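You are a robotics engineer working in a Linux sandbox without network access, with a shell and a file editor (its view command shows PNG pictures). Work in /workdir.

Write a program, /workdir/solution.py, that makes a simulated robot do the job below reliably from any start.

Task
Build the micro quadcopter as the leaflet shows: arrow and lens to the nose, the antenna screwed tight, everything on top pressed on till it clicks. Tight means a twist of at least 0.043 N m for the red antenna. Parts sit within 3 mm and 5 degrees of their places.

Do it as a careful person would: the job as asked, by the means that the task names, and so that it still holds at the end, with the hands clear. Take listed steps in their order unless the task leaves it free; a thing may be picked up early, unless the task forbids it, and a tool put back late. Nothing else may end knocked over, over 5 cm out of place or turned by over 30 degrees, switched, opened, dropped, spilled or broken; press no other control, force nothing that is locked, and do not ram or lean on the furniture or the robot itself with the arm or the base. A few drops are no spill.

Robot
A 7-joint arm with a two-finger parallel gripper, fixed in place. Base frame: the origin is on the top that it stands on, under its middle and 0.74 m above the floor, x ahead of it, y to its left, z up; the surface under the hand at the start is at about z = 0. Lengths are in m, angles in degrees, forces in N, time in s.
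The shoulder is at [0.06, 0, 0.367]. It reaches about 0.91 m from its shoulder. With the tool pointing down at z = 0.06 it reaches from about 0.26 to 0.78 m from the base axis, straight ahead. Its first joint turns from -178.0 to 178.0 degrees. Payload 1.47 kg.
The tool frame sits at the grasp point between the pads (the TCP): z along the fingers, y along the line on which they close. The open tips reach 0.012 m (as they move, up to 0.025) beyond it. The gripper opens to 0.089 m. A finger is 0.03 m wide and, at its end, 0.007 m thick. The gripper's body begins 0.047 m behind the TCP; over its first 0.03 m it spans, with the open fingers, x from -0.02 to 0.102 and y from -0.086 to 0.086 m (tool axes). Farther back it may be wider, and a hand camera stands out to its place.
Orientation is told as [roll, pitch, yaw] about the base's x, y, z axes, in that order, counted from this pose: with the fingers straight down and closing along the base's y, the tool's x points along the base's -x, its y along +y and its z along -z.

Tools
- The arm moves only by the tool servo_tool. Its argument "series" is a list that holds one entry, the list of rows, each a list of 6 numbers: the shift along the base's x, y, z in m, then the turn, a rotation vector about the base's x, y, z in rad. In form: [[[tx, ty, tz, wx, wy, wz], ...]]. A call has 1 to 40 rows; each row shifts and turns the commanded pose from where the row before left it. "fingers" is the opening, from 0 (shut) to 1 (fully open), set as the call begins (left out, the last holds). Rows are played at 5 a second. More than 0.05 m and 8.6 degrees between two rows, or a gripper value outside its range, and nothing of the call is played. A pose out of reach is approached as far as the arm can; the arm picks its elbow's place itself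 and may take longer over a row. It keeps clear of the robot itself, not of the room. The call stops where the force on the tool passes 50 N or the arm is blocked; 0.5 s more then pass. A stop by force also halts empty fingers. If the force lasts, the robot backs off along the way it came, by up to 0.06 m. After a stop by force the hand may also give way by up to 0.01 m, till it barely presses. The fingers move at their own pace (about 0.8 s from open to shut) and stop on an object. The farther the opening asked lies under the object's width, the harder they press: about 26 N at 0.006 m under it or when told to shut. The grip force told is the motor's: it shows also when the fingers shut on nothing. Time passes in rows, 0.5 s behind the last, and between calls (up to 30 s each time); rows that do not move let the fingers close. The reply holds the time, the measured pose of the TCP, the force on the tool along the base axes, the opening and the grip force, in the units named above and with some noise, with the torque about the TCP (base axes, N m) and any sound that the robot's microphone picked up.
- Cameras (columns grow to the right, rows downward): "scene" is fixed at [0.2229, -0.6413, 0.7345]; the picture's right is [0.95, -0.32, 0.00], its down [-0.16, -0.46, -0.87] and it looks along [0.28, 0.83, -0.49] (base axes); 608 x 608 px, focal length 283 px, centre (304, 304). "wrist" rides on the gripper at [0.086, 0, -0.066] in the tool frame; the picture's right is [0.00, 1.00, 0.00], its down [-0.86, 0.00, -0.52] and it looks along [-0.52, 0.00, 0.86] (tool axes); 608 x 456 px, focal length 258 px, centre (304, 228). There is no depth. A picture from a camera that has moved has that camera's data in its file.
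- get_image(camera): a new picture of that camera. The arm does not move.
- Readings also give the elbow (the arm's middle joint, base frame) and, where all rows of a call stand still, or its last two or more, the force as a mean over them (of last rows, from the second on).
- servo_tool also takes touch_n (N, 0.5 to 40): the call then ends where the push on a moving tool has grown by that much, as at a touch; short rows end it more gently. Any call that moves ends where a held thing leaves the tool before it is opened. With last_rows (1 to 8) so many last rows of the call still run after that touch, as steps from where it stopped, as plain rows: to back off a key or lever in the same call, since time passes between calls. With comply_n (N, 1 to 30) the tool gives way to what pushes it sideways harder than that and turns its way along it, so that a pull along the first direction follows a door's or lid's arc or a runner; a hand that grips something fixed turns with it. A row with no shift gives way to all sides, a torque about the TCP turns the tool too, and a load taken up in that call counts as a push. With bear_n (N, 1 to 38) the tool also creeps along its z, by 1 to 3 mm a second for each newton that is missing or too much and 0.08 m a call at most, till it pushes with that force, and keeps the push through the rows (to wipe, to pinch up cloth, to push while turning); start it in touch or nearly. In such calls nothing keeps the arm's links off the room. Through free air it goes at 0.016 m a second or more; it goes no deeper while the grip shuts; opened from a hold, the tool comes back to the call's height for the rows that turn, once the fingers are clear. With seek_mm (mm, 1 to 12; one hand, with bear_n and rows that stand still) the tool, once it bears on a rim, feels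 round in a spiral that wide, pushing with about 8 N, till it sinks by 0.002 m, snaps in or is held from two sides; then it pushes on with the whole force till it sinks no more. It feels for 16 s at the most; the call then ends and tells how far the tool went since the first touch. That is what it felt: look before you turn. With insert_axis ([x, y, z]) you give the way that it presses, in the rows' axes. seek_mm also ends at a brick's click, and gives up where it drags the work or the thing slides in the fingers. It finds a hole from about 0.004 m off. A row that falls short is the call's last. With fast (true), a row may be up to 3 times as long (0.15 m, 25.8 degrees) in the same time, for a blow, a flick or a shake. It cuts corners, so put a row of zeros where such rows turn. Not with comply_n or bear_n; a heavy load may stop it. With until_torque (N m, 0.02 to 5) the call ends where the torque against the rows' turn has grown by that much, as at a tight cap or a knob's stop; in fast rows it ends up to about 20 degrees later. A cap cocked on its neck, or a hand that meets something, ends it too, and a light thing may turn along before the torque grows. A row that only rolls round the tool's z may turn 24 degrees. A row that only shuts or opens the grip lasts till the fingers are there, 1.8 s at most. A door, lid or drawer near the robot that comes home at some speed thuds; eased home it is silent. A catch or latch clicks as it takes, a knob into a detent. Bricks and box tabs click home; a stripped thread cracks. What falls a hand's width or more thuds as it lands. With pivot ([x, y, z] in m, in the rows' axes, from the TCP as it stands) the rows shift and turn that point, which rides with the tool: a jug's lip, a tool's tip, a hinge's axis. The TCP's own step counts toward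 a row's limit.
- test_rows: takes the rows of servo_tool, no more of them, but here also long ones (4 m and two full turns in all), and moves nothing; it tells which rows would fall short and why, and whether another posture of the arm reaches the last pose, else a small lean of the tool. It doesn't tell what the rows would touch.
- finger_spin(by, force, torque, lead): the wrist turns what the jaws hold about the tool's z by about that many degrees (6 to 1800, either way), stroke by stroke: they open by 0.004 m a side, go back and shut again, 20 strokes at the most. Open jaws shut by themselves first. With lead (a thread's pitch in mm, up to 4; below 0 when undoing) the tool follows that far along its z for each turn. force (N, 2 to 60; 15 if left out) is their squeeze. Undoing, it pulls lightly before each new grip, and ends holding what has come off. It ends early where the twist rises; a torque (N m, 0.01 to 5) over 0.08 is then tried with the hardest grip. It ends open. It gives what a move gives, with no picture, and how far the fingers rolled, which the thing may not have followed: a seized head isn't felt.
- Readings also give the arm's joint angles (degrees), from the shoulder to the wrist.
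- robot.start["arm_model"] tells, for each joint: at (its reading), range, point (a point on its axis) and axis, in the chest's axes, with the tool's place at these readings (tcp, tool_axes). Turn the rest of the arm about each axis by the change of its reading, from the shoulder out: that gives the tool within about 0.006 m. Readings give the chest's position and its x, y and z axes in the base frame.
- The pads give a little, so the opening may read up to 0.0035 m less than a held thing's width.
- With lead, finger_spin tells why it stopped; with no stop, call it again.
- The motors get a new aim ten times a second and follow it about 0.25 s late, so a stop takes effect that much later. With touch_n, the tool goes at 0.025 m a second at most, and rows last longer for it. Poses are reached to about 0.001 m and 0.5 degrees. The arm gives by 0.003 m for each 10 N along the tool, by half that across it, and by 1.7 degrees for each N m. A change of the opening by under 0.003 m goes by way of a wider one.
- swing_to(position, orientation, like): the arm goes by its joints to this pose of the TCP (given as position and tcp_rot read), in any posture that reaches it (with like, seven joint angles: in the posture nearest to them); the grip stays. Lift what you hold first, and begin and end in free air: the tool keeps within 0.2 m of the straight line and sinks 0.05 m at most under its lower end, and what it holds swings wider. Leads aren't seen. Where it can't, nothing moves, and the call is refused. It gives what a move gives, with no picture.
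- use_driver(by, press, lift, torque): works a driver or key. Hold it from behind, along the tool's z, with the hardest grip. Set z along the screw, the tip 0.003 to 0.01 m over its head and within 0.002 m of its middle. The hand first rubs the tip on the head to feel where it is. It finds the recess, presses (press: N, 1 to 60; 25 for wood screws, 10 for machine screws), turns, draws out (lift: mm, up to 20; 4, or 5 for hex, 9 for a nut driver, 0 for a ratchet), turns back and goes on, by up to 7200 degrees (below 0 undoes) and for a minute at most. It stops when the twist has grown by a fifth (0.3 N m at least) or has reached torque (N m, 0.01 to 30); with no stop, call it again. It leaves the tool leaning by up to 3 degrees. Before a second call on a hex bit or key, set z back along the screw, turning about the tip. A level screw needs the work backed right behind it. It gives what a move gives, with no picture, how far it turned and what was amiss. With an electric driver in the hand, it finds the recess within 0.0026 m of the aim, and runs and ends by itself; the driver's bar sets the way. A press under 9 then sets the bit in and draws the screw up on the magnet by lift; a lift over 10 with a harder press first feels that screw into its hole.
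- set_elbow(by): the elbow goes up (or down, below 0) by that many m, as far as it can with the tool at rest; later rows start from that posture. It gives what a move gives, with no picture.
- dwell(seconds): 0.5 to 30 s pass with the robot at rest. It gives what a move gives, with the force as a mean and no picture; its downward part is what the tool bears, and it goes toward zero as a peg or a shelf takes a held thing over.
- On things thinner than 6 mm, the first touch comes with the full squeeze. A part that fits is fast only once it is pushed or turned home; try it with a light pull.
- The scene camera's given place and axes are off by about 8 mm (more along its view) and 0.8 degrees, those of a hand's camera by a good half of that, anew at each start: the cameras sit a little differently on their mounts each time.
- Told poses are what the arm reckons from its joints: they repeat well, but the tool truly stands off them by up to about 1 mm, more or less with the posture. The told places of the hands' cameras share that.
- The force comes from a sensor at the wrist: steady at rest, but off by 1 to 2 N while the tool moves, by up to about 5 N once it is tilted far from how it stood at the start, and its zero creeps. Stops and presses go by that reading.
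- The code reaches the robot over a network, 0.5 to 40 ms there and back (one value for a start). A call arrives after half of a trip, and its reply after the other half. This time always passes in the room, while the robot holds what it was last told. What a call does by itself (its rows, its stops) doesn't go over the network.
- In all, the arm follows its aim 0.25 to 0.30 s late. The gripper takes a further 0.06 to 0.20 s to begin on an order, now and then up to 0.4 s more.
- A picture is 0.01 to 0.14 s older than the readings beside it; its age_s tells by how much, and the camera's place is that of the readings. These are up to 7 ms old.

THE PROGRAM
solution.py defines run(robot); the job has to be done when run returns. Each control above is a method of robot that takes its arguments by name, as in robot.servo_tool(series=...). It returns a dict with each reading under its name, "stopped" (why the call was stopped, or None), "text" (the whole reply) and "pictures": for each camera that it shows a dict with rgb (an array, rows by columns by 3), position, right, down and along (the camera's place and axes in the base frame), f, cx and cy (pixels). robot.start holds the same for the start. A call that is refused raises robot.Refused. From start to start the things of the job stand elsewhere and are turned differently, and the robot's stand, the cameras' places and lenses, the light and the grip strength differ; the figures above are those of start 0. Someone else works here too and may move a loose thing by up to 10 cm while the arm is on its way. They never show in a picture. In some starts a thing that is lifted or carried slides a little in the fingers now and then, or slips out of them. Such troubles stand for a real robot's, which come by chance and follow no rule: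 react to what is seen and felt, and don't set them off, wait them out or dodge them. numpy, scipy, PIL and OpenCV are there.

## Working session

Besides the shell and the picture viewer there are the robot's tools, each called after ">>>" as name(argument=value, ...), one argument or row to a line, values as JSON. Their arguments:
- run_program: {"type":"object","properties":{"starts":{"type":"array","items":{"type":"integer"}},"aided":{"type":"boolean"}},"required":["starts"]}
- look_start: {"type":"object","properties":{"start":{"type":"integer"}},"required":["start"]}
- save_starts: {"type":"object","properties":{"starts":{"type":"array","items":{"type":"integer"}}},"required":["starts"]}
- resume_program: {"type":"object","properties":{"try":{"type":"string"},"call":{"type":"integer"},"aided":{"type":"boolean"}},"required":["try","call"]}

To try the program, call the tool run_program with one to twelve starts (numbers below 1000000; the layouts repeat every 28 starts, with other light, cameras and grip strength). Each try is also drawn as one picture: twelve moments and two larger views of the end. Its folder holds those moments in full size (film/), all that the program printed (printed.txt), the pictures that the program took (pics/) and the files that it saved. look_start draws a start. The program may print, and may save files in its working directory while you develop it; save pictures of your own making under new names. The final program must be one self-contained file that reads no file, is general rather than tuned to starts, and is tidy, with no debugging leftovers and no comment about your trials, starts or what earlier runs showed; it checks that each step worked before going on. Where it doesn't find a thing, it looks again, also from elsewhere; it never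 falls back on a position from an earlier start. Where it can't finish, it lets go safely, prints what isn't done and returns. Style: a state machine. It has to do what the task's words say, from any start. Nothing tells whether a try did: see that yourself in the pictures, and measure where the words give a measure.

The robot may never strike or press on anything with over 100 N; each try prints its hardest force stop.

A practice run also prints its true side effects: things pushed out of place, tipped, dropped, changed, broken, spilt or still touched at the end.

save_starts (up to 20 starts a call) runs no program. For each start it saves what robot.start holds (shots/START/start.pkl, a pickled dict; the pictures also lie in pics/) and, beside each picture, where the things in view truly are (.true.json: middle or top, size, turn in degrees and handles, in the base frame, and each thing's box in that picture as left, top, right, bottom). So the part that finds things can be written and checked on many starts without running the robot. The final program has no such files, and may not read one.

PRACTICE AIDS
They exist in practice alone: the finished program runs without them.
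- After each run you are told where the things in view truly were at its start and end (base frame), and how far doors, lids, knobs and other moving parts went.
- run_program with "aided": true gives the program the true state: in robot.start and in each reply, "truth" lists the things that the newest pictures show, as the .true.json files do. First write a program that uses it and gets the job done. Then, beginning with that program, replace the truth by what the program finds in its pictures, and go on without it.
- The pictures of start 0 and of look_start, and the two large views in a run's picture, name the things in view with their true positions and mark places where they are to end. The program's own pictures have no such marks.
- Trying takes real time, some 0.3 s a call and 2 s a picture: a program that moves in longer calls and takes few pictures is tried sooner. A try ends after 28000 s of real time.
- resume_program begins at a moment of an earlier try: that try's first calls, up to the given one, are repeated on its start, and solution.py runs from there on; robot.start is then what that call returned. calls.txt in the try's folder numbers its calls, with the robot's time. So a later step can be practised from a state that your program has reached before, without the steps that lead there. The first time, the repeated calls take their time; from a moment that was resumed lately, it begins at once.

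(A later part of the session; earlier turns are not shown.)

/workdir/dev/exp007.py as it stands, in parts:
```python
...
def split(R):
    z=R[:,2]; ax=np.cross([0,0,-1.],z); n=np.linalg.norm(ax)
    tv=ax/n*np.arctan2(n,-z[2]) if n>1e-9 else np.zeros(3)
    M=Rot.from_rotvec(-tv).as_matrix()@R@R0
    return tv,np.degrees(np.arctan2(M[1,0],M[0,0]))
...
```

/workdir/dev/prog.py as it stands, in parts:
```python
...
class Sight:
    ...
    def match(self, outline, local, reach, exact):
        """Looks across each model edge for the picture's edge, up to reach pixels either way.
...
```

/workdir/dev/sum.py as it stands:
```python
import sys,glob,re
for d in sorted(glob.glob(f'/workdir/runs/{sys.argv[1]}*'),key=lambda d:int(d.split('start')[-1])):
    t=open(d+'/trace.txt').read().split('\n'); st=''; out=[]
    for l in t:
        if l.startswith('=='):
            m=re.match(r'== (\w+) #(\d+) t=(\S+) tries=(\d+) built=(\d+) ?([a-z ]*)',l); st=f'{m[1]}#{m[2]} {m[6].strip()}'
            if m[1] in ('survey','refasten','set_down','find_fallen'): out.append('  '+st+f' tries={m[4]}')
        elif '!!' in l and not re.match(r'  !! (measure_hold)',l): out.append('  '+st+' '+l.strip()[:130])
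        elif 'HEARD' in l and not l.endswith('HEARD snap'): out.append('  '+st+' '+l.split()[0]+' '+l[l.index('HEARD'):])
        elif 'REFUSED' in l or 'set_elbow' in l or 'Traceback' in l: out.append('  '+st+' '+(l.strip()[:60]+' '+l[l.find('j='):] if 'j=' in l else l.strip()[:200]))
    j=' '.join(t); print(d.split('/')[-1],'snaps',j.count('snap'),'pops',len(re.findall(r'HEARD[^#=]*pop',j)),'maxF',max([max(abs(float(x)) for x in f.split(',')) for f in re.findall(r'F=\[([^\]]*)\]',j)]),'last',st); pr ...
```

>>> run_program(
  starts=[132,134,135,136,137,138,139,140,141,142,143,144],
)

```text
start 132: the program ran to its end; ended at 845 s after 539 calls; force stops 0; side effects: none; picture: runs/056_start132/film.png
truly, at the start (base frame, m): green flight controller middle [0.632, 0.131, 0.017], turned -128.0 degrees; blue camera middle [0.649, 0.354, 0.028], turned -108.0 degrees; yellow cover middle [0.509, 0.211, 0.031], turned -95.0 degrees; slim purple battery middle [0.495, 0.118, 0.01], turned 110.0 degrees; red antenna middle [0.166, 0.174, 0.048], turned 26.0 degrees; white duct middle [0.225, 0.111, 0.011], turned -8.0 degrees; white duct middle [0.342, 0.122, 0.022], turned -109.0 degrees; white duct middle [0.192, 0.308, 0.029], turned -131.0 degrees; white duct middle [0.491, 0.282, 0.029], turned -176.0 degrees; orange propeller middle [0.596, 0.23, 0.025], turned 94.0 degrees; orange propeller middle [0.41, 0.109, 0.007], turned 55.0 degrees; green propeller middle [0.672, 0.23, 0.006], turned -90.0 degrees; green propeller middle [0.726, 0.358, 0.007], turned 138.0 degrees; carbon frame middle [0.375, 0.28, 0.042], turned 0.0 degrees
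truly, at the end (base frame, m): blue camera middle [0.375, 0.228, 0.047], turned 0.0 degrees; yellow cover middle [0.375, 0.28, 0.05], turned 0.0 degrees; slim purple battery middle [0.375, 0.28, 0.066], turned -1.0 degrees; red antenna middle [0.375, 0.327, 0.072], turned 0.0 degrees; white duct middle [0.425, 0.237, 0.048], turned 0.0 degrees; white duct middle [0.425, 0.321, 0.048], turned -121.0 degrees; white duct middle [0.325, 0.238, 0.048], turned 120.0 degrees; white duct middle [0.325, 0.322, 0.048], turned 120.0 degrees; orange propeller middle [0.425, 0.321, 0.058], turned 0.0 degrees; orange propeller middle [0.325, 0.238, 0.058], turned 0.0 degrees; green propeller middle [0.425, 0.237, 0.058], turned 0.0 degrees; green propeller middle [0.325, 0.322, 0.058], turned -1.0 degrees; carbon frame middle [0.375, 0.28, 0.042], turned 0.0 degrees; blue jig board middle [0.375, 0.28, 0.017], turned 0.0 degrees; quadcopter leaflet middle [0.373, 0.56, 0.133], turned 2.0 degrees
Not done: a catch that has let go.
clock 845.2 calls 539 cpu 106 rss 368

start 134: the program ran to its end; ended at 847 s after 527 calls; force stops 1, the hardest at 50 N; side effects: none; picture: runs/056_start134/film.png
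truly, at the start (base frame, m): green flight controller middle [0.397, 0.135, 0.025], turned -118.0 degrees; blue camera middle [0.681, 0.116, 0.028], turned -69.0 degrees; yellow cover middle [0.737, 0.057, 0.013], turned -15.0 degrees; slim purple battery middle [0.447, 0.34, 0.028], turned -47.0 degrees; red antenna middle [0.344, 0.109, 0.048], turned -88.0 degrees; white duct middle [0.282, 0.051, 0.011], turned -87.0 degrees; white duct middle [0.421, 0.056, 0.011], turned -110.0 degrees; white duct middle [0.196, 0.357, 0.029], turned 115.0 degrees; white duct middle [0.528, 0.118, 0.029], turned 95.0 degrees; orange propeller middle [0.642, 0.057, 0.007], turned -97.0 degrees; orange propeller middle [0.691, 0.242, 0.025], turned -50.0 degrees; green propeller middle [0.58, 0.056, 0.007], turned 2.0 degrees; green propeller middle [0.719, 0.337, 0.025], turned -87.0 degrees; carbon frame middle [0.475, 0.23, 0.042], turned 0.0 degrees; blue jig board middle [0.475, 0.23, 0.017], turned 0.0 degrees; quadcopter leaflet middle [0.464, 0.49, 0.133], turned 1.0 degrees
truly, at the end (base frame, m): blue camera middle [0.475, 0.178, 0.047], turned 0.0 degrees; yellow cover middle [0.475, 0.23, 0.05], turned 0.0 degrees; slim purple battery middle [0.475, 0.23, 0.066], turned 1.0 degrees; red antenna middle [0.475, 0.277, 0.072], turned -62.0 degrees; white duct middle [0.525, 0.188, 0.048], turned 0.0 degrees; white duct middle [0.425, 0.272, 0.048], turned 0.0 degrees; white duct middle [0.525, 0.272, 0.048], turned -124.0 degrees; white duct middle [0.425, 0.188, 0.048], turned 121.0 degrees; orange propeller middle [0.525, 0.272, 0.058], turned 180.0 degrees; orange propeller middle [0.425, 0.188, 0.058], turned 0.0 degrees; green propeller middle [0.425,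 0.272, 0.058], turned 0.0 degrees; green propeller middle [0.525, 0.188, 0.058], turned 0.0 degrees; carbon frame middle [0.475, 0.23, 0.042], turned 0.0 degrees; blue jig board middle [0.475, 0.23, 0.017], turned 0.0 degrees; quadcopter leaflet middle [0.464, 0.49, 0.133], turned 1.0 degrees
GRIP: the fingers missed the duct
INSPECT: the duct is not where it was seen
SEAT: the green propeller slipped out of the fingers
GRIP: the fingers missed the green propeller
The quadcopter is built.
clock 847.4 calls 527 cpu 116 rss 361

start 135: the program ran to its end; ended at 726 s after 459 calls; force stops 0; side effects: none; picture: runs/056_start135/film.png
truly, at the start (base frame, m): green flight controller middle [0.525, 0.147, 0.023], turned 6.0 degrees; blue camera middle [0.643, 0.182, 0.01], turned 44.0 degrees; yellow cover middle [0.385, 0.145, 0.028], turned -17.0 degrees; slim purple battery middle [0.262, 0.412, 0.028], turned -91.0 degrees; red antenna middle [0.37, 0.364, 0.048], turned -161.0 degrees; white duct middle [0.058, 0.397, 0.029], turned 110.0 degrees; white duct middle [0.173, 0.303, 0.029], turned -74.0 degrees; white duct middle [0.085, 0.305, 0.029], turned 0.0 degrees; white duct middle [0.14, 0.387, 0.029], turned 177.0 degrees; orange propeller middle [0.481, 0.398, 0.025], turned 17.0 degrees; orange propeller middle [0.481, 0.21, 0.025], turned 22.0 degrees; green propeller middle [0.419, 0.395, 0.025], turned -172.0 degrees; green propeller middle [0.609, 0.252, 0.025], turned 74.0 degrees; carbon frame middle [0.325, 0.28, 0.042], turned 0.0 degrees; quadcopter leaflet middle [0.306, 0.566, 0.133], turned -1.0 degrees; blue jig board middle [0.325, 0.28, 0.017], turned 0.0 degrees
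truly, at the end (base frame, m): blue camera middle [0.325, 0.228, 0.047], turned -1.0 degrees; yellow cover middle [0.325, 0.279, 0.05], turned 0.0 degrees; slim purple battery middle [0.325, 0.279, 0.066], turned 1.0 degrees; red antenna middle [0.325, 0.326, 0.072], turned 69.0 degrees; white duct middle [0.375, 0.321, 0.048], turned 0.0 degrees; white duct middle [0.275, 0.321, 0.048], turned 0.0 degrees; white duct middle [0.375, 0.237, 0.048], turned -120.0 degrees; white duct middle [0.275, 0.237, 0.048], turned 119.0 degrees; orange propeller middle [0.275, 0.237, 0.058], turned 0.0 degrees; orange propeller middle [0.375, 0.321, 0.058], turned 0.0 degrees; green propeller middle [0.275, 0.321, 0.058], turned -180.0 degrees; green propeller middle [0.375, 0.237, 0.058], turned 0.0 degrees; carbon frame middle [0.325, 0.279, 0.042], turned 0.0 degrees; blue jig board middle [0.325, 0.28, 0.017], turned 0.0 degrees; quadcopter leaflet middle [0.306, 0.566, 0.133], turned -1.0 degrees
SEAT: the flight controller cannot go to its seat as it is held
The quadcopter is built.
clock 725.9 calls 459 cpu 92 rss 361

start 136: the program ran to its end; ended at 735 s after 435 calls; force stops 0; side effects: none; picture: runs/056_start136/film.png
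truly, at the start (base frame, m): green flight controller middle [0.54, 0.177, 0.025], turned 50.0 degrees; blue camera middle [0.568, 0.283, 0.028], turned 38.0 degrees; yellow cover middle [0.618, 0.349, 0.031], turned -95.0 degrees; slim purple battery middle [0.703, 0.302, 0.01], turned -122.0 degrees; red antenna middle [0.194, 0.209, 0.048], turned 175.0 degrees; white duct middle [0.386, 0.112, 0.029], turned -39.0 degrees; white duct middle [0.254, 0.205, 0.029], turned 67.0 degrees; white duct middle [0.073, 0.313, 0.024], turned -34.0 degrees; white duct middle [0.421, 0.339, 0.029], turned 5.0 degrees; orange propeller middle [0.511, 0.342, 0.025], turned 66.0 degrees; orange propeller middle [0.73, 0.228, 0.007], turned -88.0 degrees; green propeller middle [0.253, 0.062, 0.007], turned -67.0 degrees; green propeller middle [0.406, 0.044, 0.007], turned 21.0 degrees; carbon frame middle [0.375, 0.23, 0.042], turned 0.0 degrees; blue jig board middle [0.375, 0.23, 0.017], turned 0.0 degrees
truly, at the end (base frame, m): blue camera middle [0.375, 0.178, 0.047], turned -1.0 degrees; yellow cover middle [0.375, 0.23, 0.05], turned 0.0 degrees; slim purple battery middle [0.375, 0.23, 0.066], turned 0.0 degrees; red antenna middle [0.375, 0.277, 0.072], turned 159.0 degrees; white duct middle [0.425, 0.188, 0.048], turned -121.0 degrees; white duct middle [0.325, 0.188, 0.048], turned 0.0 degrees; white duct middle [0.425, 0.272, 0.048], turned -120.0 degrees; white duct middle [0.325, 0.272, 0.048], turned -120.0 degrees; orange propeller middle [0.425, 0.272, 0.058], turned -180.0 degrees; orange propeller middle [0.325, 0.188, 0.058], turned 180.0 degrees; green propeller middle [0.425, 0.188, 0.058], turned 0.0 degrees; green propeller middle [0.325,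 0.272, 0.058], turned 1.0 degrees; carbon frame middle [0.375, 0.23, 0.042], turned 0.0 degrees; blue jig board middle [0.375, 0.23, 0.017], turned 0.0 degrees; quadcopter leaflet middle [0.424, 0.483, 0.133], turned 1.0 degrees
The quadcopter is built.
clock 735.2 calls 435 cpu 91 rss 362

start 137: the program ran to its end; ended at 677 s after 392 calls; force stops 0; side effects: none; picture: runs/056_start137/film.png
truly, at the start (base frame, m): green flight controller middle [0.287, -0.705, 0.007], turned -79.0 degrees; blue camera middle [0.344, -0.223, 0.028], turned 125.0 degrees; yellow cover middle [0.112, -0.466, 0.013], turned 128.0 degrees; slim purple battery middle [0.236, -0.612, 0.028], turned -80.0 degrees; red antenna middle [0.324, -0.138, 0.048], turned -41.0 degrees; white duct middle [0.205, -0.135, 0.029], turned -90.0 degrees; white duct middle [0.114, -0.353, 0.02], turned -126.0 degrees; white duct middle [0.224, -0.228, 0.029], turned -35.0 degrees; white duct middle [0.093, -0.21, 0.011], turned -79.0 degrees; orange propeller middle [0.137, -0.682, 0.007], turned -155.0 degrees; orange propeller middle [0.087, -0.621, 0.007], turned -109.0 degrees; green propeller middle [0.338, -0.719, 0.007], turned 157.0 degrees; green propeller middle [0.393, -0.43, 0.025], turned 121.0 degrees
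truly, at the end (base frame, m): green flight controller middle [0.302, -0.534, 0.025], turned 90.0 degrees; blue camera middle [0.344, -0.223, 0.028], turned 125.0 degrees; yellow cover middle [0.112, -0.466, 0.013], turned 128.0 degrees; slim purple battery middle [0.236, -0.612, 0.028], turned -80.0 degrees; red antenna middle [0.324, -0.138, 0.048], turned -41.0 degrees; white duct middle [0.205, -0.135, 0.029], turned -90.0 degrees; white duct middle [0.114, -0.353, 0.02], turned -126.0 degrees; white duct middle [0.224, -0.228, 0.029], turned -35.0 degrees; white duct middle [0.093, -0.21, 0.011], turned -79.0 degrees; orange propeller middle [0.137, -0.682, 0.007], turned -155.0 degrees; orange propeller middle [0.087, -0.621, 0.007], turned -109.0 degrees; green propeller middle [0.338, -0.719, 0.007], turned 157.0 degrees; green propeller middle [0.393, -0.43, 0.025], turned 121.0 degrees; carbon frame middle [0.28, -0.375, 0.042], turned -90.0 degrees; blue jig board middle [0.28, -0.375, 0.017], turned -90.0 degrees; quadcopter leaflet middle [0.545, -0.402, 0.133], turned -89.0 degrees
GRIP: the flight controller slipped out of the fingers
SET_DOWN: the flight controller slipped out of the fingers
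Not done: flight controller, camera, cover, battery, antenna, duct, duct, duct, duct, orange propeller, green propeller, green propeller, orange propeller.
clock 677.2 calls 392 cpu 99 rss 208

start 138: the program ran to its end; ended at 703 s after 421 calls; force stops 0; side effects: none; picture: runs/056_start138/film.png
truly, at the start (base frame, m): green flight controller middle [0.646, 0.106, 0.007], turned -63.0 degrees; blue camera middle [0.444, 0.389, 0.028], turned -37.0 degrees; yellow cover middle [0.524, 0.385, 0.031], turned 72.0 degrees; slim purple battery middle [0.672, 0.287, 0.028], turned -153.0 degrees; red antenna middle [0.246, 0.394, 0.048], turned -5.0 degrees; white duct middle [0.305, 0.238, 0.029], turned -91.0 degrees; white duct middle [0.261, 0.131, 0.025], turned 2.0 degrees; white duct middle [0.354, 0.129, 0.025], turned -88.0 degrees; white duct middle [0.173, 0.344, 0.029], turned -51.0 degrees; orange propeller middle [0.762, 0.329, 0.007], turned -169.0 degrees; orange propeller middle [0.488, 0.101, 0.007], turned 178.0 degrees; green propeller middle [0.592, 0.147, 0.025], turned 99.0 degrees; green propeller middle [0.533, 0.182, 0.025], turned -180.0 degrees; carbon frame middle [0.425, 0.28, 0.042], turned 0.0 degrees; blue jig board middle [0.425, 0.28, 0.017], turned 0.0 degrees
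truly, at the end (base frame, m): blue camera middle [0.425, 0.228, 0.047], turned 0.0 degrees; yellow cover middle [0.425, 0.28, 0.05], turned 180.0 degrees; slim purple battery middle [0.425, 0.28, 0.066], turned 0.0 degrees; red antenna middle [0.426, 0.327, 0.072], turned -165.0 degrees; white duct middle [0.376, 0.322, 0.048], turned -120.0 degrees; white duct middle [0.476, 0.321, 0.048], turned 0.0 degrees; white duct middle [0.375, 0.238, 0.048], turned -122.0 degrees; white duct middle [0.475, 0.237, 0.048], turned -120.0 degrees; orange propeller middle [0.375, 0.238, 0.058], turned 0.0 degrees; orange propeller middle [0.476, 0.321, 0.058], turned 180.0 degrees; green propeller middle [0.475, 0.237, 0.058], turned 0.0 degrees; green propeller middle [0.376, 0.322, 0.058], turned 180.0 degrees; carbon frame middle [0.425, 0.28, 0.042], turned 0.0 degrees; blue jig board middle [0.425, 0.28, 0.017], turned 0.0 degrees; quadcopter leaflet middle [0.434, 0.558, 0.133], turned 3.0 degrees
INSPECT: the duct is not where it was seen
The quadcopter is built.
clock 702.8 calls 421 cpu 87 rss 361

start 139: the program ran to its end; ended at 940 s after 574 calls; force stops 0; side effects: none; picture: runs/056_start139/film.png
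truly, at the start (base frame, m): green flight controller middle [0.361, 0.392, 0.025], turned 143.0 degrees; blue camera middle [0.709, 0.207, 0.01], turned 59.0 degrees; yellow cover middle [0.58, 0.137, 0.027], turned 14.0 degrees; slim purple battery middle [0.544, 0.234, 0.028], turned -22.0 degrees; red antenna middle [0.182, 0.202, 0.048], turned -61.0 degrees; white duct middle [0.23, 0.085, 0.011], turned 140.0 degrees; white duct middle [0.508, 0.11, 0.011], turned -85.0 degrees; white duct middle [0.075, 0.364, 0.025], turned -58.0 degrees; white duct middle [0.486, 0.347, 0.029], turned 109.0 degrees; orange propeller middle [0.229, 0.274, 0.025], turned 2.0 degrees; orange propeller middle [0.471, 0.107, 0.006], turned 74.0 degrees; green propeller middle [0.415, 0.188, 0.025], turned 133.0 degrees; green propeller middle [0.683, 0.264, 0.007], turned -63.0 degrees; quadcopter leaflet middle [0.367, 0.55, 0.133], turned -4.0 degrees; carbon frame middle [0.375, 0.28, 0.042], turned 0.0 degrees; blue jig board middle [0.375, 0.28, 0.017], turned 0.0 degrees
truly, at the end (base frame, m): blue camera middle [0.376, 0.228, 0.047], turned 1.0 degrees; yellow cover middle [0.375, 0.28, 0.05], turned 180.0 degrees; slim purple battery middle [0.375, 0.28, 0.066], turned 1.0 degrees; red antenna middle [0.375, 0.327, 0.072], turned 71.0 degrees; white duct middle [0.425, 0.322, 0.048], turned 120.0 degrees; white duct middle [0.426, 0.238, 0.048], turned 1.0 degrees; white duct middle [0.325, 0.322, 0.048], turned 0.0 degrees; white duct middle [0.326, 0.238, 0.048], turned 122.0 degrees; orange propeller middle [0.326, 0.238, 0.058], turned 0.0 degrees; orange propeller middle [0.425, 0.322, 0.058], turned 0.0 degrees; green propeller middle [0.325, 0.322,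 0.058], turned 0.0 degrees; green propeller middle [0.426, 0.238, 0.058], turned -180.0 degrees; carbon frame middle [0.375, 0.28, 0.042], turned 0.0 degrees; blue jig board middle [0.375, 0.28, 0.017], turned 0.0 degrees; quadcopter leaflet middle [0.367, 0.55, 0.133], turned -4.0 degrees
SEAT: the antenna slipped out of the fingers
The quadcopter is built.
clock 939.9 calls 574 cpu 107 rss 362

start 140: the program ran to its end; ended at 773 s after 463 calls; force stops 0; side effects: none; picture: runs/056_start140/film.png
truly, at the start (base frame, m): green flight controller middle [0.553, 0.336, 0.025], turned 11.0 degrees; blue camera middle [0.252, 0.205, 0.028], turned -8.0 degrees; yellow cover middle [0.614, 0.215, 0.031], turned -27.0 degrees; slim purple battery middle [0.611, 0.116, 0.01], turned 100.0 degrees; red antenna middle [0.21, 0.232, 0.048], turned -66.0 degrees; white duct middle [0.187, 0.154, 0.029], turned 162.0 degrees; white duct middle [0.115, 0.376, 0.029], turned -124.0 degrees; white duct middle [0.427, 0.156, 0.029], turned -147.0 degrees; white duct middle [0.478, 0.384, 0.029], turned 168.0 degrees; orange propeller middle [0.272, 0.107, 0.007], turned -138.0 degrees; orange propeller middle [0.717, 0.339, 0.007], turned -179.0 degrees; green propeller middle [0.348, 0.107, 0.007], turned -30.0 degrees; green propeller middle [0.633, 0.389, 0.025], turned 159.0 degrees; carbon frame middle [0.375, 0.28, 0.042], turned 0.0 degrees; blue jig board middle [0.375, 0.28, 0.017], turned 0.0 degrees
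truly, at the end (base frame, m): blue camera middle [0.375, 0.229, 0.047], turned 0.0 degrees; yellow cover middle [0.375, 0.28, 0.05], turned 0.0 degrees; slim purple battery middle [0.375, 0.28, 0.066], turned 0.0 degrees; red antenna middle [0.375, 0.327, 0.072], turned 126.0 degrees; white duct middle [0.325, 0.322, 0.048], turned 0.0 degrees; white duct middle [0.425, 0.238, 0.048], turned 123.0 degrees; white duct middle [0.425, 0.322, 0.048], turned -121.0 degrees; white duct middle [0.325, 0.238, 0.048], turned -120.0 degrees; orange propeller middle [0.425, 0.322, 0.058], turned 180.0 degrees; orange propeller middle [0.325, 0.238, 0.058], turned 180.0 degrees; green propeller middle [0.425, 0.238, 0.058], turned 0.0 degrees; green propeller middle [0.325, 0.322, 0.058], turned -180.0 degrees; carbon frame middle [0.375, 0.28, 0.042], turned 0.0 degrees; blue jig board middle [0.375, 0.28, 0.017], turned 0.0 degrees; quadcopter leaflet middle [0.403, 0.542, 0.133], turned -2.0 degrees
The quadcopter is built.
clock 772.9 calls 463 cpu 98 rss 370

start 141: the program ran to its end; ended at 702 s after 420 calls; force stops 0; side effects: none; picture: runs/056_start141/film.png
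truly, at the start (base frame, m): green flight controller middle [0.632, 0.305, 0.025], turned 153.0 degrees; blue camera middle [0.377, 0.188, 0.028], turned 94.0 degrees; yellow cover middle [0.758, 0.302, 0.013], turned -72.0 degrees; slim purple battery middle [0.616, 0.229, 0.028], turned 62.0 degrees; red antenna middle [0.531, 0.313, 0.048], turned -50.0 degrees; white duct middle [0.241, 0.124, 0.023], turned 10.0 degrees; white duct middle [0.303, 0.225, 0.029], turned -29.0 degrees; white duct middle [0.148, 0.345, 0.029], turned -93.0 degrees; white duct middle [0.285, 0.305, 0.029], turned 0.0 degrees; orange propeller middle [0.539, 0.378, 0.025], turned 42.0 degrees; orange propeller middle [0.479, 0.379, 0.025], turned -23.0 degrees; green propeller middle [0.635, 0.123, 0.007], turned -144.0 degrees; green propeller middle [0.46, 0.133, 0.02], turned -91.0 degrees; carbon frame middle [0.425, 0.28, 0.042], turned 0.0 degrees; blue jig board middle [0.425, 0.28, 0.017], turned 0.0 degrees; quadcopter leaflet middle [0.436, 0.565, 0.133], turned 1.0 degrees
truly, at the end (base frame, m): blue camera middle [0.425, 0.228, 0.047], turned 0.0 degrees; yellow cover middle [0.425, 0.28, 0.05], turned 0.0 degrees; slim purple battery middle [0.425, 0.28, 0.066], turned -1.0 degrees; red antenna middle [0.425, 0.327, 0.072], turned -30.0 degrees; white duct middle [0.475, 0.238, 0.048], turned 119.0 degrees; white duct middle [0.375, 0.322, 0.048], turned 120.0 degrees; white duct middle [0.475, 0.322, 0.048], turned -120.0 degrees; white duct middle [0.375, 0.238, 0.048], turned 120.0 degrees; orange propeller middle [0.475, 0.322, 0.058], turned 0.0 degrees; orange propeller middle [0.375, 0.238, 0.058], turned 0.0 degrees; green propeller middle [0.375,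 0.322, 0.058], turned -180.0 degrees; green propeller middle [0.475, 0.238, 0.058], turned -180.0 degrees; carbon frame middle [0.425, 0.28, 0.042], turned 0.0 degrees; blue jig board middle [0.425, 0.28, 0.017], turned 0.0 degrees; quadcopter leaflet middle [0.436, 0.565, 0.133], turned 1.0 degrees
The quadcopter is built.
clock 701.5 calls 420 cpu 86 rss 362

start 142: the program ran to its end; ended at 749 s after 446 calls; force stops 0; side effects: none; picture: runs/056_start142/film.png
truly, at the start (base frame, m): green flight controller middle [0.568, 0.11, 0.007], turned 21.0 degrees; blue camera middle [0.476, 0.185, 0.028], turned -116.0 degrees; yellow cover middle [0.509, 0.287, 0.031], turned 123.0 degrees; slim purple battery middle [0.607, 0.264, 0.028], turned 149.0 degrees; red antenna middle [0.175, 0.16, 0.027], turned -86.0 degrees; white duct middle [0.202, 0.245, 0.029], turned -22.0 degrees; white duct middle [0.266, 0.102, 0.011], turned 90.0 degrees; white duct middle [0.085, 0.305, 0.029], turned 0.0 degrees; white duct middle [0.261, 0.381, 0.029], turned -86.0 degrees; orange propeller middle [0.659, 0.313, 0.007], turned -62.0 degrees; orange propeller middle [0.271, 0.182, 0.025], turned 15.0 degrees; green propeller middle [0.126, 0.229, 0.025], turned 132.0 degrees; green propeller middle [0.337, 0.115, 0.007], turned -119.0 degrees; carbon frame middle [0.325, 0.28, 0.042], turned 0.0 degrees; blue jig board middle [0.325, 0.28, 0.017], turned 0.0 degrees
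truly, at the end (base frame, m): blue camera middle [0.325, 0.228, 0.047], turned 0.0 degrees; yellow cover middle [0.325, 0.28, 0.05], turned -180.0 degrees; slim purple battery middle [0.325, 0.28, 0.066], turned 0.0 degrees; red antenna middle [0.325, 0.327, 0.072], turned -82.0 degrees; white duct middle [0.375, 0.238, 0.048], turned 116.0 degrees; white duct middle [0.375, 0.322, 0.048], turned 120.0 degrees; white duct middle [0.275, 0.238, 0.048], turned -120.0 degrees; white duct middle [0.275, 0.322, 0.048], turned 0.0 degrees; orange propeller middle [0.375, 0.322, 0.058], turned 0.0 degrees; orange propeller middle [0.275, 0.238, 0.058], turned 0.0 degrees; green propeller middle [0.375, 0.238, 0.058], turned 2.0 degrees; green propeller middle [0.275, 0.322, 0.058], turned -179.0 degrees; carbon frame middle [0.325, 0.28, 0.042], turned 0.0 degrees; blue jig board middle [0.325, 0.28, 0.017], turned 0.0 degrees; quadcopter leaflet middle [0.316, 0.544, 0.133], turned 3.0 degrees
The quadcopter is built.
clock 749.4 calls 446 cpu 100 rss 362

start 143: the program ran to its end; ended at 798 s after 469 calls; force stops 0; side effects: none; picture: runs/056_start143/film.png
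truly, at the start (base frame, m): green flight controller middle [0.616, 0.145, 0.025], turned 93.0 degrees; blue camera middle [0.262, 0.181, 0.01], turned -113.0 degrees; yellow cover middle [0.229, -0.024, 0.013], turned -60.0 degrees; slim purple battery middle [0.319, -0.131, 0.01], turned 146.0 degrees; red antenna middle [0.351, 0.25, 0.03], turned -150.0 degrees; white duct middle [0.693, 0.218, 0.029], turned -48.0 degrees; white duct middle [0.625, 0.314, 0.029], turned 123.0 degrees; white duct middle [0.782, 0.31, 0.026], turned -17.0 degrees; white duct middle [0.451, 0.343, 0.023], turned -73.0 degrees; orange propeller middle [0.453, 0.262, 0.025], turned -133.0 degrees; orange propeller middle [0.291, 0.113, 0.025], turned -58.0 degrees; green propeller middle [0.401, 0.105, 0.025], turned 80.0 degrees; green propeller middle [0.567, 0.073, 0.025], turned -141.0 degrees; carbon frame middle [0.499, 0.173, 0.042], turned -135.0 degrees; blue jig board middle [0.499, 0.173, 0.017], turned -135.0 degrees; quadcopter leaflet middle [0.676, -0.035, 0.133], turned -136.0 degrees
truly, at the end (base frame, m): blue camera middle [0.462, 0.21, 0.047], turned -136.0 degrees; yellow cover middle [0.499, 0.174, 0.05], turned -135.0 degrees; slim purple battery middle [0.499, 0.174, 0.066], turned -135.0 degrees; red antenna middle [0.532, 0.14, 0.072], turned -163.0 degrees; white duct middle [0.434, 0.168, 0.048], turned -21.0 degrees; white duct middle [0.504, 0.239, 0.048], turned -15.0 degrees; white duct middle [0.493, 0.108, 0.048], turned 105.0 degrees; white duct middle [0.564, 0.179, 0.048], turned 105.0 degrees; orange propeller middle [0.504, 0.239, 0.058], turned -135.0 degrees; orange propeller middle [0.493, 0.108, 0.058], turned 45.0 degrees; green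 propeller middle [0.434, 0.168, 0.058], turned 45.0 degrees; green propeller middle [0.564, 0.179, 0.058], turned -135.0 degrees; carbon frame middle [0.499, 0.174, 0.042], turned -135.0 degrees; blue jig board middle [0.499, 0.173, 0.017], turned -135.0 degrees; quadcopter leaflet middle [0.676, -0.035, 0.133], turned -136.0 degrees
GRIP: the fingers missed the orange propeller
The quadcopter is built.
clock 798.1 calls 469 cpu 93 rss 365

start 144: the program ran to its end; ended at 890 s after 565 calls; force stops 0; side effects: none; picture: runs/056_start144/film.png
truly, at the start (base frame, m): green flight controller middle [0.776, 0.355, 0.007], turned 56.0 degrees; blue camera middle [0.639, 0.323, 0.028], turned -142.0 degrees; yellow cover middle [0.687, 0.436, 0.021], turned -69.0 degrees; slim purple battery middle [0.765, 0.159, 0.01], turned -177.0 degrees; red antenna middle [0.241, 0.236, 0.048], turned 45.0 degrees; white duct middle [0.233, 0.177, 0.029], turned 169.0 degrees; white duct middle [0.528, 0.083, 0.011], turned -60.0 degrees; white duct middle [0.322, 0.11, 0.02], turned 64.0 degrees; white duct middle [0.227, 0.297, 0.029], turned -169.0 degrees; orange propeller middle [0.392, 0.384, 0.025], turned 44.0 degrees; orange propeller middle [0.653, 0.15, 0.025], turned 79.0 degrees; green propeller middle [0.246, 0.102, 0.007], turned -97.0 degrees; green propeller middle [0.441, 0.116, 0.007], turned -69.0 degrees
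truly, at the end (base frame, m): blue camera middle [0.426, 0.228, 0.047], turned 0.0 degrees; yellow cover middle [0.426, 0.28, 0.05], turned -180.0 degrees; slim purple battery middle [0.426, 0.28, 0.066], turned 1.0 degrees; red antenna middle [0.426, 0.327, 0.072], turned 43.0 degrees; white duct middle [0.376, 0.238, 0.048], turned 120.0 degrees; white duct middle [0.476, 0.322, 0.048], turned 118.0 degrees; white duct middle [0.476, 0.238, 0.048], turned 0.0 degrees; white duct middle [0.376, 0.322, 0.048], turned 119.0 degrees; orange propeller middle [0.476, 0.322, 0.058], turned 0.0 degrees; orange propeller middle [0.376, 0.238, 0.058], turned 0.0 degrees; green propeller middle [0.376, 0.322, 0.058], turned -179.0 degrees; green propeller middle [0.476, 0.238, 0.058], turned 0.0 degrees; carbon frame middle [0.426, 0.28, 0.042], turned 0.0 degrees; blue jig board middle [0.425, 0.28, 0.017], turned 0.0 degrees; quadcopter leaflet middle [0.409, 0.534, 0.133], turned 1.0 degrees
SEAT: the cover slipped out of the fingers
The quadcopter is built.
clock 889.7 calls 565 cpu 94 rss 371
```

```bash
cd /workdir && python dev/sum.py 056 | grep -v set_elbow
```

```text
056_start132 snaps 12 pops 2 maxF 11.1 last finish#537 
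  grip#160 antenna !! straighten [4.0, -8.0, 55.3, 160.3, 8.9, 44.5, 95.5] vs [ 57.  -5.  -0. 160.  -1.  44. 103.]
  set_down#173 antenna tries=0
  seat#297 duct #307 HEARD pop
  refasten#309  tries=0
  refasten#309  #329 HEARD pop
  set_down#472 green propeller tries=0
056_start134 snaps 11 pops 0 maxF 10.6 last finish#525 
  grip#200 duct !! grip: the fingers missed the duct
  inspect#302 duct !! inspect: the duct is not where it was seen
  seat#379 green propeller !! seat: the green propeller slipped out of the fingers
  find_fallen#381 green propeller tries=1
  grip#428 green propeller !! grip: the fingers missed the green propeller
  set_down#460 green propeller tries=1
056_start135 snaps 11 pops 0 maxF 10.0 last finish#457 
  seat#44 flight controller !! seat: the flight controller cannot go to its seat as it is held
  set_down#44 flight controller tries=1
056_start136 snaps 11 pops 0 maxF 10.1 last finish#433 
  set_down#163 antenna tries=0
056_start137 snaps 0 pops 0 maxF 1.0 last finish#390 flight controller
  set_down#50 flight controller tries=0
  set_down#79 flight controller tries=1
  set_down#109 flight controller tries=2
  set_down#143 flight controller tries=3
  set_down#177 flight controller tries=4
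  set_down#207 flight controller tries=5
  grip#228 flight controller !! grip: the flight controller slipped out of the fingers
  find_fallen#236 flight controller tries=7
  set_down#266 flight controller tries=7
  set_down#294 flight controller tries=8
  set_down#322 flight controller tries=9
  set_down#322 flight controller !! set_down: the flight controller slipped out of the fingers
  find_fallen#325 flight controller tries=11
  set_down#355 flight controller tries=11
  set_down#383 flight controller tries=12
056_start138 snaps 11 pops 0 maxF 10.8 last finish#419 
  inspect#181 duct !! inspect: the duct is not where it was seen
056_start139 snaps 11 pops 0 maxF 9.8 last finish#572 
  set_down#178 antenna tries=0
  seat#204 antenna !! seat: the antenna slipped out of the fingers
  find_fallen#206 antenna tries=2
  set_down#234 antenna tries=2
  set_down#262 antenna tries=3
  inspect#269 antenna !! straighten [41.9, 51.3, 12.7, 109.3, 85.3, -55.1, -26.7] vs [ 56.  32. -19. 123. -91.  33. 147.]
  set_down#533 orange propeller tries=0
056_start140 snaps 11 pops 0 maxF 11.7 last finish#461 
  set_down#89 camera tries=0
056_start141 snaps 11 pops 0 maxF 11.8 last finish#418 
056_start142 snaps 11 pops 0 maxF 10.2 last finish#444 
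  set_down#163 antenna tries=0
056_start143 snaps 11 pops 0 maxF 11.7 last finish#467 
  set_down#300 duct tries=0
  grip#347 orange propeller !! grip: the fingers missed the orange propeller
056_start144 snaps 11 pops 0 maxF 11.3 last finish#563 
  set_down#44 flight controller tries=0
  set_down#128 cover tries=0
  seat#156 cover !! seat: the cover slipped out of the fingers
  find_fallen#158 cover tries=2
  set_down#188 cover tries=2
  set_down#250 battery tries=0
```

```bash
cd /workdir && grep -v "^  #" runs/056_start137/trace.txt | cut -c1-170 | head -120
```

```text
== find_frame #0 t=0 tries=0 built=0 
  discover 17.4s missing 0 frame (279.7,-374.0,26.0) tilt 0.0 yaw -89.8
     flight controller (287.5,-704.2,13.8) tilt 180.0 yaw -79.2 0.60
     camera (339.1,-225.3,18.0) tilt 0.0 yaw 125.3 0.85
     cover (112.0,-466.3,-0.4) tilt 5.4 yaw 127.5 0.68
     battery (235.6,-611.0,18.0) tilt 0.0 yaw -80.5 0.78
     antenna (319.1,-130.6,17.6) tilt 7.4 yaw -4.0 0.79
     duct (223.6,-226.9,19.2) tilt 0.5 yaw 85.1 0.79
     duct (203.4,-133.8,18.0) tilt 0.0 yaw 31.0 0.78
     duct (117.9,-351.9,10.6) tilt 20.9 yaw 82.1 0.68
     duct (92.5,-209.0,1.4) tilt 0.7 yaw 100.9 0.59
     orange propeller (87.2,-620.1,0.1) tilt 0.0 yaw 71.1 0.89
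     orange propeller (137.0,-681.1,0.1) tilt 0.0 yaw -154.7 0.84
     green propeller (392.9,-428.8,18.1) tilt 0.0 yaw 121.4 0.82
     green propeller (338.3,-717.8,0.1) tilt 0.0 yaw -23.0 0.80
== choose #28 t=32.4 tries=0 built=0 
== inspect #28 t=32.4 tries=0 built=0 flight controller (287.5,-704.2,13.8) tilt 180.0 yaw -79.2 score 0.60
== grip #41 t=77.1 tries=0 built=0 flight controller (287.0,-703.8,13.8) tilt 180.0 yaw -79.2 score 0.61
  grip_for 0.9s direct=False w=32.6 open=48.6 lean=10 slant=170 heading=-7 at=[ -3.8   0.  -17.6]
  confirm True (287.0,-703.9,13.8) tilt 180.0 yaw -79.1
  hold moved 0.73 turned 0.6 score 0.55 part (286.8,-703.9,52.8) tilt 179.6 yaw -78.7
== set_down #50 t=89.8 tries=0 built=0 flight controller (287.0,-703.9,13.8) tilt 180.0 yaw -79.1 score 0.61
  hold moved 0.99 turned 0.8 score 0.53 part (222.8,-514.2,57.3) tilt 179.7 yaw 23.1
== inspect #57 t=106.7 tries=1 built=0 flight controller (220.9,-514.1,33.5) tilt 179.2 yaw 23.1 score 0.61
== grip #69 t=124.2 tries=1 built=0 flight controller (219.4,-514.6,31.8) tilt 180.0 yaw 21.9 score 0.52
  grip_for 0.5s direct=False w=32.6 open=48.6 lean=50 slant=130 heading=-84 at=[-13.   -0.  -14.7]
  confirm True (219.4,-514.6,31.8) tilt 180.0 yaw 22.1
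  hold moved 0.23 turned 1.1 score 0.63 part (219.0,-513.7,71.4) tilt 179.9 yaw 21.0
== set_down #79 t=141.8 tries=1 built=0 flight controller (219.4,-514.6,31.8) tilt 180.0 yaw 22.1 score 0.52
  hold moved 0.10 turned 0.8 score 0.68 part (312.9,-532.6,62.5) tilt 64.4 yaw 1.0
== inspect #86 t=155.8 tries=2 built=0 flight controller (314.0,-532.8,36.5) tilt 64.4 yaw 1.1 score 0.52
== grip #100 t=176.3 tries=2 built=0 flight controller (343.2,-533.6,31.8) tilt 180.0 yaw -0.8 score 0.56
  grip_for 0.4s direct=False w=32.6 open=48.6 lean=60 slant=120 heading=63 at=[-25.    0.  -12.2]
  confirm True (343.2,-533.6,31.8) tilt 180.0 yaw -0.7
  hold moved 0.73 turned 1.1 score 0.66 part (343.1,-533.6,71.2) tilt 179.8 yaw 1.0
== set_down #109 t=189.1 tries=2 built=0 flight controller (343.2,-533.6,31.8) tilt 180.0 yaw -0.7 score 0.56
  hold moved 0.66 turned 2.1 score 0.56 part (314.5,-533.7,71.1) tilt 65.0 yaw -4.5
  hold moved 0.21 turned 0.6 score 0.59 part (314.5,-534.8,71.8) tilt 64.8 yaw -4.8
== inspect #120 t=209.7 tries=3 built=0 flight controller (314.5,-534.5,46.5) tilt 64.8 yaw -4.8 score 0.56
== grip #132 t=228.2 tries=3 built=0 flight controller (336.8,-533.7,31.8) tilt 180.0 yaw -175.7 score 0.53
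  grip_for 0.4s direct=False w=32.6 open=48.6 lean=60 slant=120 heading=69 at=[ 25.   -0.  -12.2]
  confirm True (336.9,-533.7,31.8) tilt 180.0 yaw -175.7
  hold moved 0.76 turned 1.0 score 0.69 part (336.4,-533.2,72.1) tilt 179.4 yaw -176.4
== set_down #143 t=246.7 tries=3 built=0 flight controller (336.9,-533.7,31.8) tilt 180.0 yaw -175.7 score 0.53
  hold moved 0.52 turned 2.6 score 0.59 part (313.3,-531.3,69.3) tilt 65.1 yaw -178.9
  hold moved 0.23 turned 0.5 score 0.55 part (313.4,-533.2,71.1) tilt 64.8 yaw -179.2
== inspect #154 t=267.4 tries=4 built=0 flight controller (313.3,-534.1,45.1) tilt 64.3 yaw -178.9 score 0.53
== grip #167 t=288.9 tries=4 built=0 flight controller (335.7,-531.3,31.8) tilt 180.0 yaw 95.6 score 0.50
  grip_for 0.4s direct=False w=32.6 open=48.6 lean=60 slant=120 heading=70 at=[ -0.  -25.  -12.2]
  confirm True (335.8,-531.5,31.8) tilt 180.0 yaw 95.5
  hold moved 0.60 turned 0.9 score 0.67 part (335.5,-531.2,72.2) tilt 179.8 yaw 96.3
== set_down #177 t=304.8 tries=4 built=0 flight controller (335.8,-531.5,31.8) tilt 180.0 yaw 95.5 score 0.50
  hold moved 0.44 turned 1.1 score 0.57 part (313.8,-533.9,71.6) tilt 64.9 yaw -91.5
== inspect #185 t=321.7 tries=5 built=0 flight controller (313.7,-533.7,46.8) tilt 64.8 yaw -91.7 score 0.50
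== grip #197 t=340.5 tries=5 built=0 flight controller (336.0,-533.6,31.8) tilt 180.0 yaw 91.6 score 0.54
  grip_for 0.4s direct=False w=32.6 open=48.6 lean=60 slant=120 heading=66 at=[ -0.  -25.  -12.2]
  confirm True (336.0,-533.7,31.8) tilt 180.0 yaw 91.6
  hold moved 0.87 turned 0.3 score 0.67 part (335.7,-534.3,72.1) tilt 179.7 yaw 91.8
== set_down #207 t=357.7 tries=5 built=0 flight controller (336.0,-533.7,31.8) tilt 180.0 yaw 91.6 score 0.54
  hold moved 0.46 turned 0.6 score 0.60 part (313.3,-531.3,70.3) tilt 64.6 yaw -90.6
== inspect #215 t=373.8 tries=6 built=0 flight controller (314.1,-532.8,45.3) tilt 65.0 yaw -90.6 score 0.54
== grip #228 t=395.5 tries=6 built=0 flight controller (335.5,-532.9,31.8) tilt 180.0 yaw 0.2 score 0.52
  grip_for 0.5s direct=False w=32.6 open=48.6 lean=60 slant=120 heading=65 at=[-25.    0.  -12.2]
  confirm True (335.7,-532.9,31.8) tilt 180.0 yaw 0.3
  !! grip: the flight controller slipped out of the fingers
== find_fallen #236 t=410.4 tries=7 built=0 flight controller (336.0,-532.5,71.9) tilt 179.9 yaw 0.4 score 0.52
  discover 0.7s missing 0 frame (279.7,-374.0,26.0) tilt 0.0 yaw -89.8
     flight controller (331.9,-532.0,31.8) tilt 180.0 yaw 90.2 0.54
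== choose #244 t=422.2 tries=7 built=0 
== inspect #244 t=422.2 tries=7 built=0 flight controller (331.9,-532.0,31.8) tilt 180.0 yaw 90.2 score 0.54
== grip #257 t=441.4 tries=7 built=0 flight controller (332.2,-532.3,31.8) tilt 180.0 yaw -179.6 score 0.54
  grip_for 0.5s direct=False w=32.6 open=48.6 lean=60 slant=120 heading=66 at=[ 25.   -0.  -12.2]
  confirm True (332.1,-532.2,31.8) tilt 180.0 yaw -179.6
  hold moved 0.20 turned 0.2 score 0.69 part (331.9,-531.9,71.7) tilt 179.9 yaw -179.6
== set_down #266 t=457.6 tries=7 built=0 flight controller (332.1,-532.2,31.8) tilt 180.0 yaw -179.6 score 0.54
  hold moved 0.32 turned 0.6 score 0.57 part (314.6,-531.4,71.3) tilt 64.5 yaw 179.6
== inspect #273 t=472.3 tries=8 built=0 flight controller (314.6,-532.7,46.0) tilt 64.5 yaw 179.6 score 0.54
== grip #285 t=490.9 tries=8 built=0 flight controller (334.9,-532.8,31.8) tilt 180.0 yaw -179.9 score 0.56
  grip_for 0.5s direct=False w=32.6 open=48.6 lean=60 slant=120 heading=65 at=[ 25.   -0.  -12.2]
  confirm True (334.8,-532.8,31.8) tilt 180.0 yaw -179.9
  hold moved 0.27 turned 0.5 score 0.69 part (335.1,-532.8,71.9) tilt 179.6 yaw -179.5
== set_down #294 t=507.6 tries=8 built=0 flight controller (334.8,-532.8,31.8) tilt 180.0 yaw -179.9 score 0.56
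  hold moved 0.27 turned 0.6 score 0.60 part (312.7,-534.0,71.7) tilt 65.0 yaw 179.0
== inspect #301 t=522.3 tries=9 built=0 flight controller (312.8,-533.5,45.8) tilt 65.0 yaw 178.9 score 0.56
== grip #313 t=541.6 tries=9 built=0 flight controller (335.0,-533.7,31.8) tilt 180.0 yaw 179.0 score 0.55
  grip_for 0.5s direct=False w=32.6 open=48.6 lean=60 slant=120 heading=64 at=[ 25.   -0.  -12.2]
  confirm True (334.9,-533.6,31.8) tilt 180.0 yaw 178.9
  hold moved 0.29 turned 0.2 score 0.68 part (334.5,-534.4,71.6) tilt 179.9 yaw 179.0
== set_down #322 t=558.2 tries=9 built=0 flight controller (334.9,-533.6,31.8) tilt 180.0 yaw 178.9 score 0.55
  !! set_down: the flight controller slipped out of the fingers
== find_fallen #325 t=567.9 tries=11 built=0 flight controller (314.6,-534.8,71.2) tilt 68.2 yaw 155.6 score 0.55
  discover 1.0s missing 0 frame (279.7,-374.0,26.0) tilt 0.0 yaw -89.8
     flight controller (367.5,-544.7,31.8) tilt 180.0 yaw -25.0 0.54
== choose #332 t=578.5 tries=11 built=0 
== inspect #332 t=578.5 tries=11 built=0 flight controller (367.5,-544.7,31.8) tilt 180.0 yaw -25.0 score 0.54
== grip #345 t=598.0 tries=11 built=0 flight controller (367.1,-545.1,31.8) tilt 180.0 yaw 154.5 score 0.54
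  grip_for 1.0s direct=False w=32.6 open=48.6 lean=0 slant=180 heading=35 at=[ -0.  -0. -18.]
  confirm True (367.2,-545.2,31.8) tilt 180.0 yaw 154.6
  hold moved 0.52 turned 0.9 score 0.47 part (367.1,-544.7,71.4) tilt 179.1 yaw 154.7
== set_down #355 t=611.7 tries=11 built=0 flight controller (367.2,-545.2,31.8) tilt 180.0 yaw 154.6 score 0.54
  hold moved 0.12 turned 0.2 score 0.57 part (219.9,-514.7,57.0) tilt 179.7 yaw 113.4
== inspect #362 t=627.3 tries=12 built=0 flight controller (219.9,-514.6,31.1) tilt 179.7 yaw 113.5 score 0.54
== grip #374 t=645.2 tries=12 built=0 flight controller (220.4,-515.4,31.8) tilt 180.0 yaw -66.7 score 0.53
  grip_for 0.8s direct=False w=32.6 open=48.6 lean=50 slant=130 heading=-83 at=[  0.   13.  -14.7]
  confirm True (220.3,-515.4,31.8) tilt 180.0 yaw -66.7
  hold moved 0.32 turned 1.4 score 0.60 part (219.8,-513.9,72.1) tilt 179.5 yaw -68.1
== set_down #383 t=658.0 tries=12 built=0 flight controller (220.3,-515.4,31.8) tilt 180.0 yaw -66.7 score 0.53
  hold moved 0.06 turned 0.4 score 0.66 part (314.1,-532.5,60.6) tilt 64.8 yaw 90.4
== finish #390 t=672.1 tries=13 built=0 flight controller (313.3,-533.6,36.3) tilt 64.8 yaw 90.4 score 0.53
```

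```bash
cd /workdir && cat > tmp/f1.py <<'E'
import re,glob
for d in sorted(glob.glob('runs/0*')):
    try: t=open(d+'/trace.txt').read().split('\n')
    except: continue
    st=[]
    for l in t:
        m=re.match(r'== (\w+) #(\d+) t=\S+ tries=\d+ built=\d+ ([a-z ]+) \((.*?),(.*?),(.*?)\) tilt (\S+)',l)
        if m: st.append((m[1],int(m[2]),m[3],float(m[4]),float(m[5]),float(m[6]),float(m[7])))
    for a,b,c in zip(st,st[1:],st[2:]):
        if a[0]=='set_down' and b[0]=='inspect' and c[0]=='grip' and a[2]==c[2] and a[6]>40 and b[6]>25:
            print(a[2].ljust(18),d[5:].ljust(13),a[1],f'from {a[6]:.0f} let go at {b[6]:.0f} z={b[5]:.0f} -> {c[6]:.0f} z={c[5]:.0f} moved {((b[3]-c[3])**2+(b[4]-c[4])**2)**.5:.0f}')
E
python tmp/f1.py | sort | cut -c1-110
```

```text
antenna            022_start69   245 from 107 let go at 110 z=46 -> 92 z=28 moved 7
battery            015_start10   117 from 90 let go at 95 z=28 -> 90 z=26 moved 0
battery            015_start8    178 from 180 let go at 110 z=36 -> 90 z=26 moved 15
battery            015_start8    205 from 90 let go at 25 z=20 -> 0 z=18 moved 0
battery            015_start8    277 from 180 let go at 110 z=32 -> 180 z=37 moved 5
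battery            015_start8    302 from 180 let go at 114 z=35 -> 180 z=37 moved 1
battery            015_start8    328 from 180 let go at 109 z=32 -> 90 z=26 moved 5
battery            015_start8    353 from 90 let go at 26 z=20 -> 0 z=18 moved 0
battery            021_start17   357 from 180 let go at 65 z=43 -> 0 z=18 moved 17
battery            022_start60   227 from 176 let go at 125 z=36 -> 90 z=26 moved 10
battery            022_start66   150 from 90 let go at 30 z=23 -> 180 z=37 moved 1
battery            022_start66   182 from 180 let go at 110 z=33 -> 90 z=26 moved 4
battery            022_start66   238 from 90 let go at 30 z=26 -> 0 z=18 moved 3
battery            031_start84   184 from 90 let go at 30 z=22 -> 0 z=18 moved 1
battery            031_start88   214 from 174 let go at 120 z=36 -> 90 z=26 moved 10
battery            031_start88   245 from 90 let go at 30 z=22 -> 0 z=18 moved 2
battery            031_start94   148 from 90 let go at 90 z=27 -> 90 z=26 moved 1
battery            031_start94   170 from 90 let go at 29 z=21 -> 0 z=18 moved 1
battery            042_start116  204 from 180 let go at 115 z=34 -> 90 z=26 moved 8
battery            056_start144  250 from 173 let go at 125 z=36 -> 90 z=26 moved 10
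camera             015_start21   70 from 180 let go at 112 z=34 -> 90 z=26 moved 3
camera             015_start21   99 from 90 let go at 25 z=20 -> 0 z=18 moved 2
camera             031_start77   82 from 180 let go at 131 z=37 -> 92 z=28 moved 11
camera             035_start91   86 from 174 let go at 135 z=38 -> 0 z=18 moved 15
camera             042_start105  89 from 180 let go at 125 z=36 -> 90 z=26 moved 9
camera             055_start133  84 from 180 let go at 130 z=37 -> 90 z=26 moved 11
cover              021_start17   108 from 180 let go at 179 z=44 -> 180 z=43 moved 1
cover              021_start17   130 from 180 let go at 95 z=41 -> 90 z=37 moved 2
cover              021_start17   153 from 90 let go at 26 z=25 -> 0 z=18 moved 1
flight controller  021_start25   50 from 180 let go at 180 z=32 -> 180 z=32 moved 1
flight controller  021_start25   79 from 180 let go at 65 z=32 -> 0 z=18 moved 8
flight controller  042_start109  108 from 180 let go at 180 z=32 -> 180 z=32 moved 1
flight controller  042_start109  170 from 180 let go at 65 z=30 -> 0 z=18 moved 9
flight controller  042_start109  50 from 180 let go at 179 z=31 -> 180 z=32 moved 1
flight controller  042_start109  79 from 180 let go at 175 z=34 -> 180 z=32 moved 2
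flight controller  056_start137  109 from 180 let go at 65 z=46 -> 180 z=32 moved 22
flight controller  056_start137  143 from 180 let go at 64 z=45 -> 180 z=32 moved 23
flight controller  056_start137  177 from 180 let go at 65 z=47 -> 180 z=32 moved 22
flight controller  056_start137  207 from 180 let go at 65 z=45 -> 180 z=32 moved 21
flight controller  056_start137  266 from 180 let go at 64 z=46 -> 180 z=32 moved 20
flight controller  056_start137  294 from 180 let go at 65 z=46 -> 180 z=32 moved 22
flight controller  056_start137  355 from 180 let go at 180 z=31 -> 180 z=32 moved 1
flight controller  056_start137  50 from 180 let go at 179 z=34 -> 180 z=32 moved 2
flight controller  056_start137  79 from 180 let go at 64 z=36 -> 180 z=32 moved 29
green propeller    021_start12   401 from 89 let go at 30 z=24 -> 0 z=18 moved 1
green propeller    022_start72   415 from 90 let go at 90 z=24 -> 90 z=24 moved 0
green propeller    022_start72   437 from 95 let go at 30 z=20 -> 0 z=18 moved 1
green propeller    035_start96   382 from 90 let go at 30 z=20 -> 0 z=18 moved 0
green propeller    056_start132  472 from 90 let go at 30 z=20 -> 0 z=18 moved 0
green propeller    056_start134  460 from 158 let go at 65 z=39 -> 0 z=18 moved 17
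orange propeller   015_start10   415 from 91 let go at 40 z=22 -> 0 z=18 moved 1
orange propeller   015_start27   466 from 89 let go at 40 z=24 -> 1 z=17 moved 1
orange propeller   020_start7    514 from 92 let go at 34 z=28 -> 0 z=18 moved 2
orange propeller   021_start17   697 from 158 let go at 160 z=31 -> 158 z=31 moved 1
orange propeller   021_start17   722 from 158 let go at 60 z=40 -> 0 z=18 moved 15
orange propeller   021_start9    481 from 179 let go at 65 z=53 -> 179 z=14 moved 55
orange propeller   022_start73   433 from 158 let go at 180 z=31 -> 180 z=30 moved 0
orange propeller   022_start73   456 from 179 let go at 125 z=29 -> 88 z=24 moved 5
orange propeller   022_start73   478 from 88 let go at 25 z=20 -> 0 z=18 moved 1
orange propeller   027_start66   559 from 90 let go at 41 z=22 -> 0 z=18 moved 2
orange propeller   031_start82   451 from 158 let go at 65 z=41 -> 0 z=18 moved 15
orange propeller   031_start83   533 from 90 let go at 90 z=24 -> 90 z=24 moved 2
orange propeller   031_start83   555 from 90 let go at 30 z=23 -> 0 z=18 moved 2
orange propeller   031_start94   471 from 90 let go at 40 z=36 -> 0 z=18 moved 2
orange propeller   042_start101  438 from 159 let go at 180 z=31 -> 180 z=32 moved 1
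orange propeller   042_start101  460 from 180 let go at 130 z=29 -> 90 z=24 moved 6
orange propeller   042_start101  482 from 90 let go at 29 z=30 -> 0 z=18 moved 1
orange propeller   042_start116  579 from 89 let go at 40 z=22 -> 0 z=18 moved 2
orange propeller   050_start111  439 from 90 let go at 40 z=22 -> 0 z=18 moved 2
orange propeller   055_start129  467 from 158 let go at 179 z=31 -> 180 z=30 moved 0
orange propeller   055_start129  491 from 178 let go at 129 z=28 -> 88 z=24 moved 5
orange propeller   055_start129  513 from 88 let go at 25 z=20 -> 0 z=18 moved 1
orange propeller   056_start139  533 from 89 let go at 40 z=31 -> 0 z=18 moved 1
```

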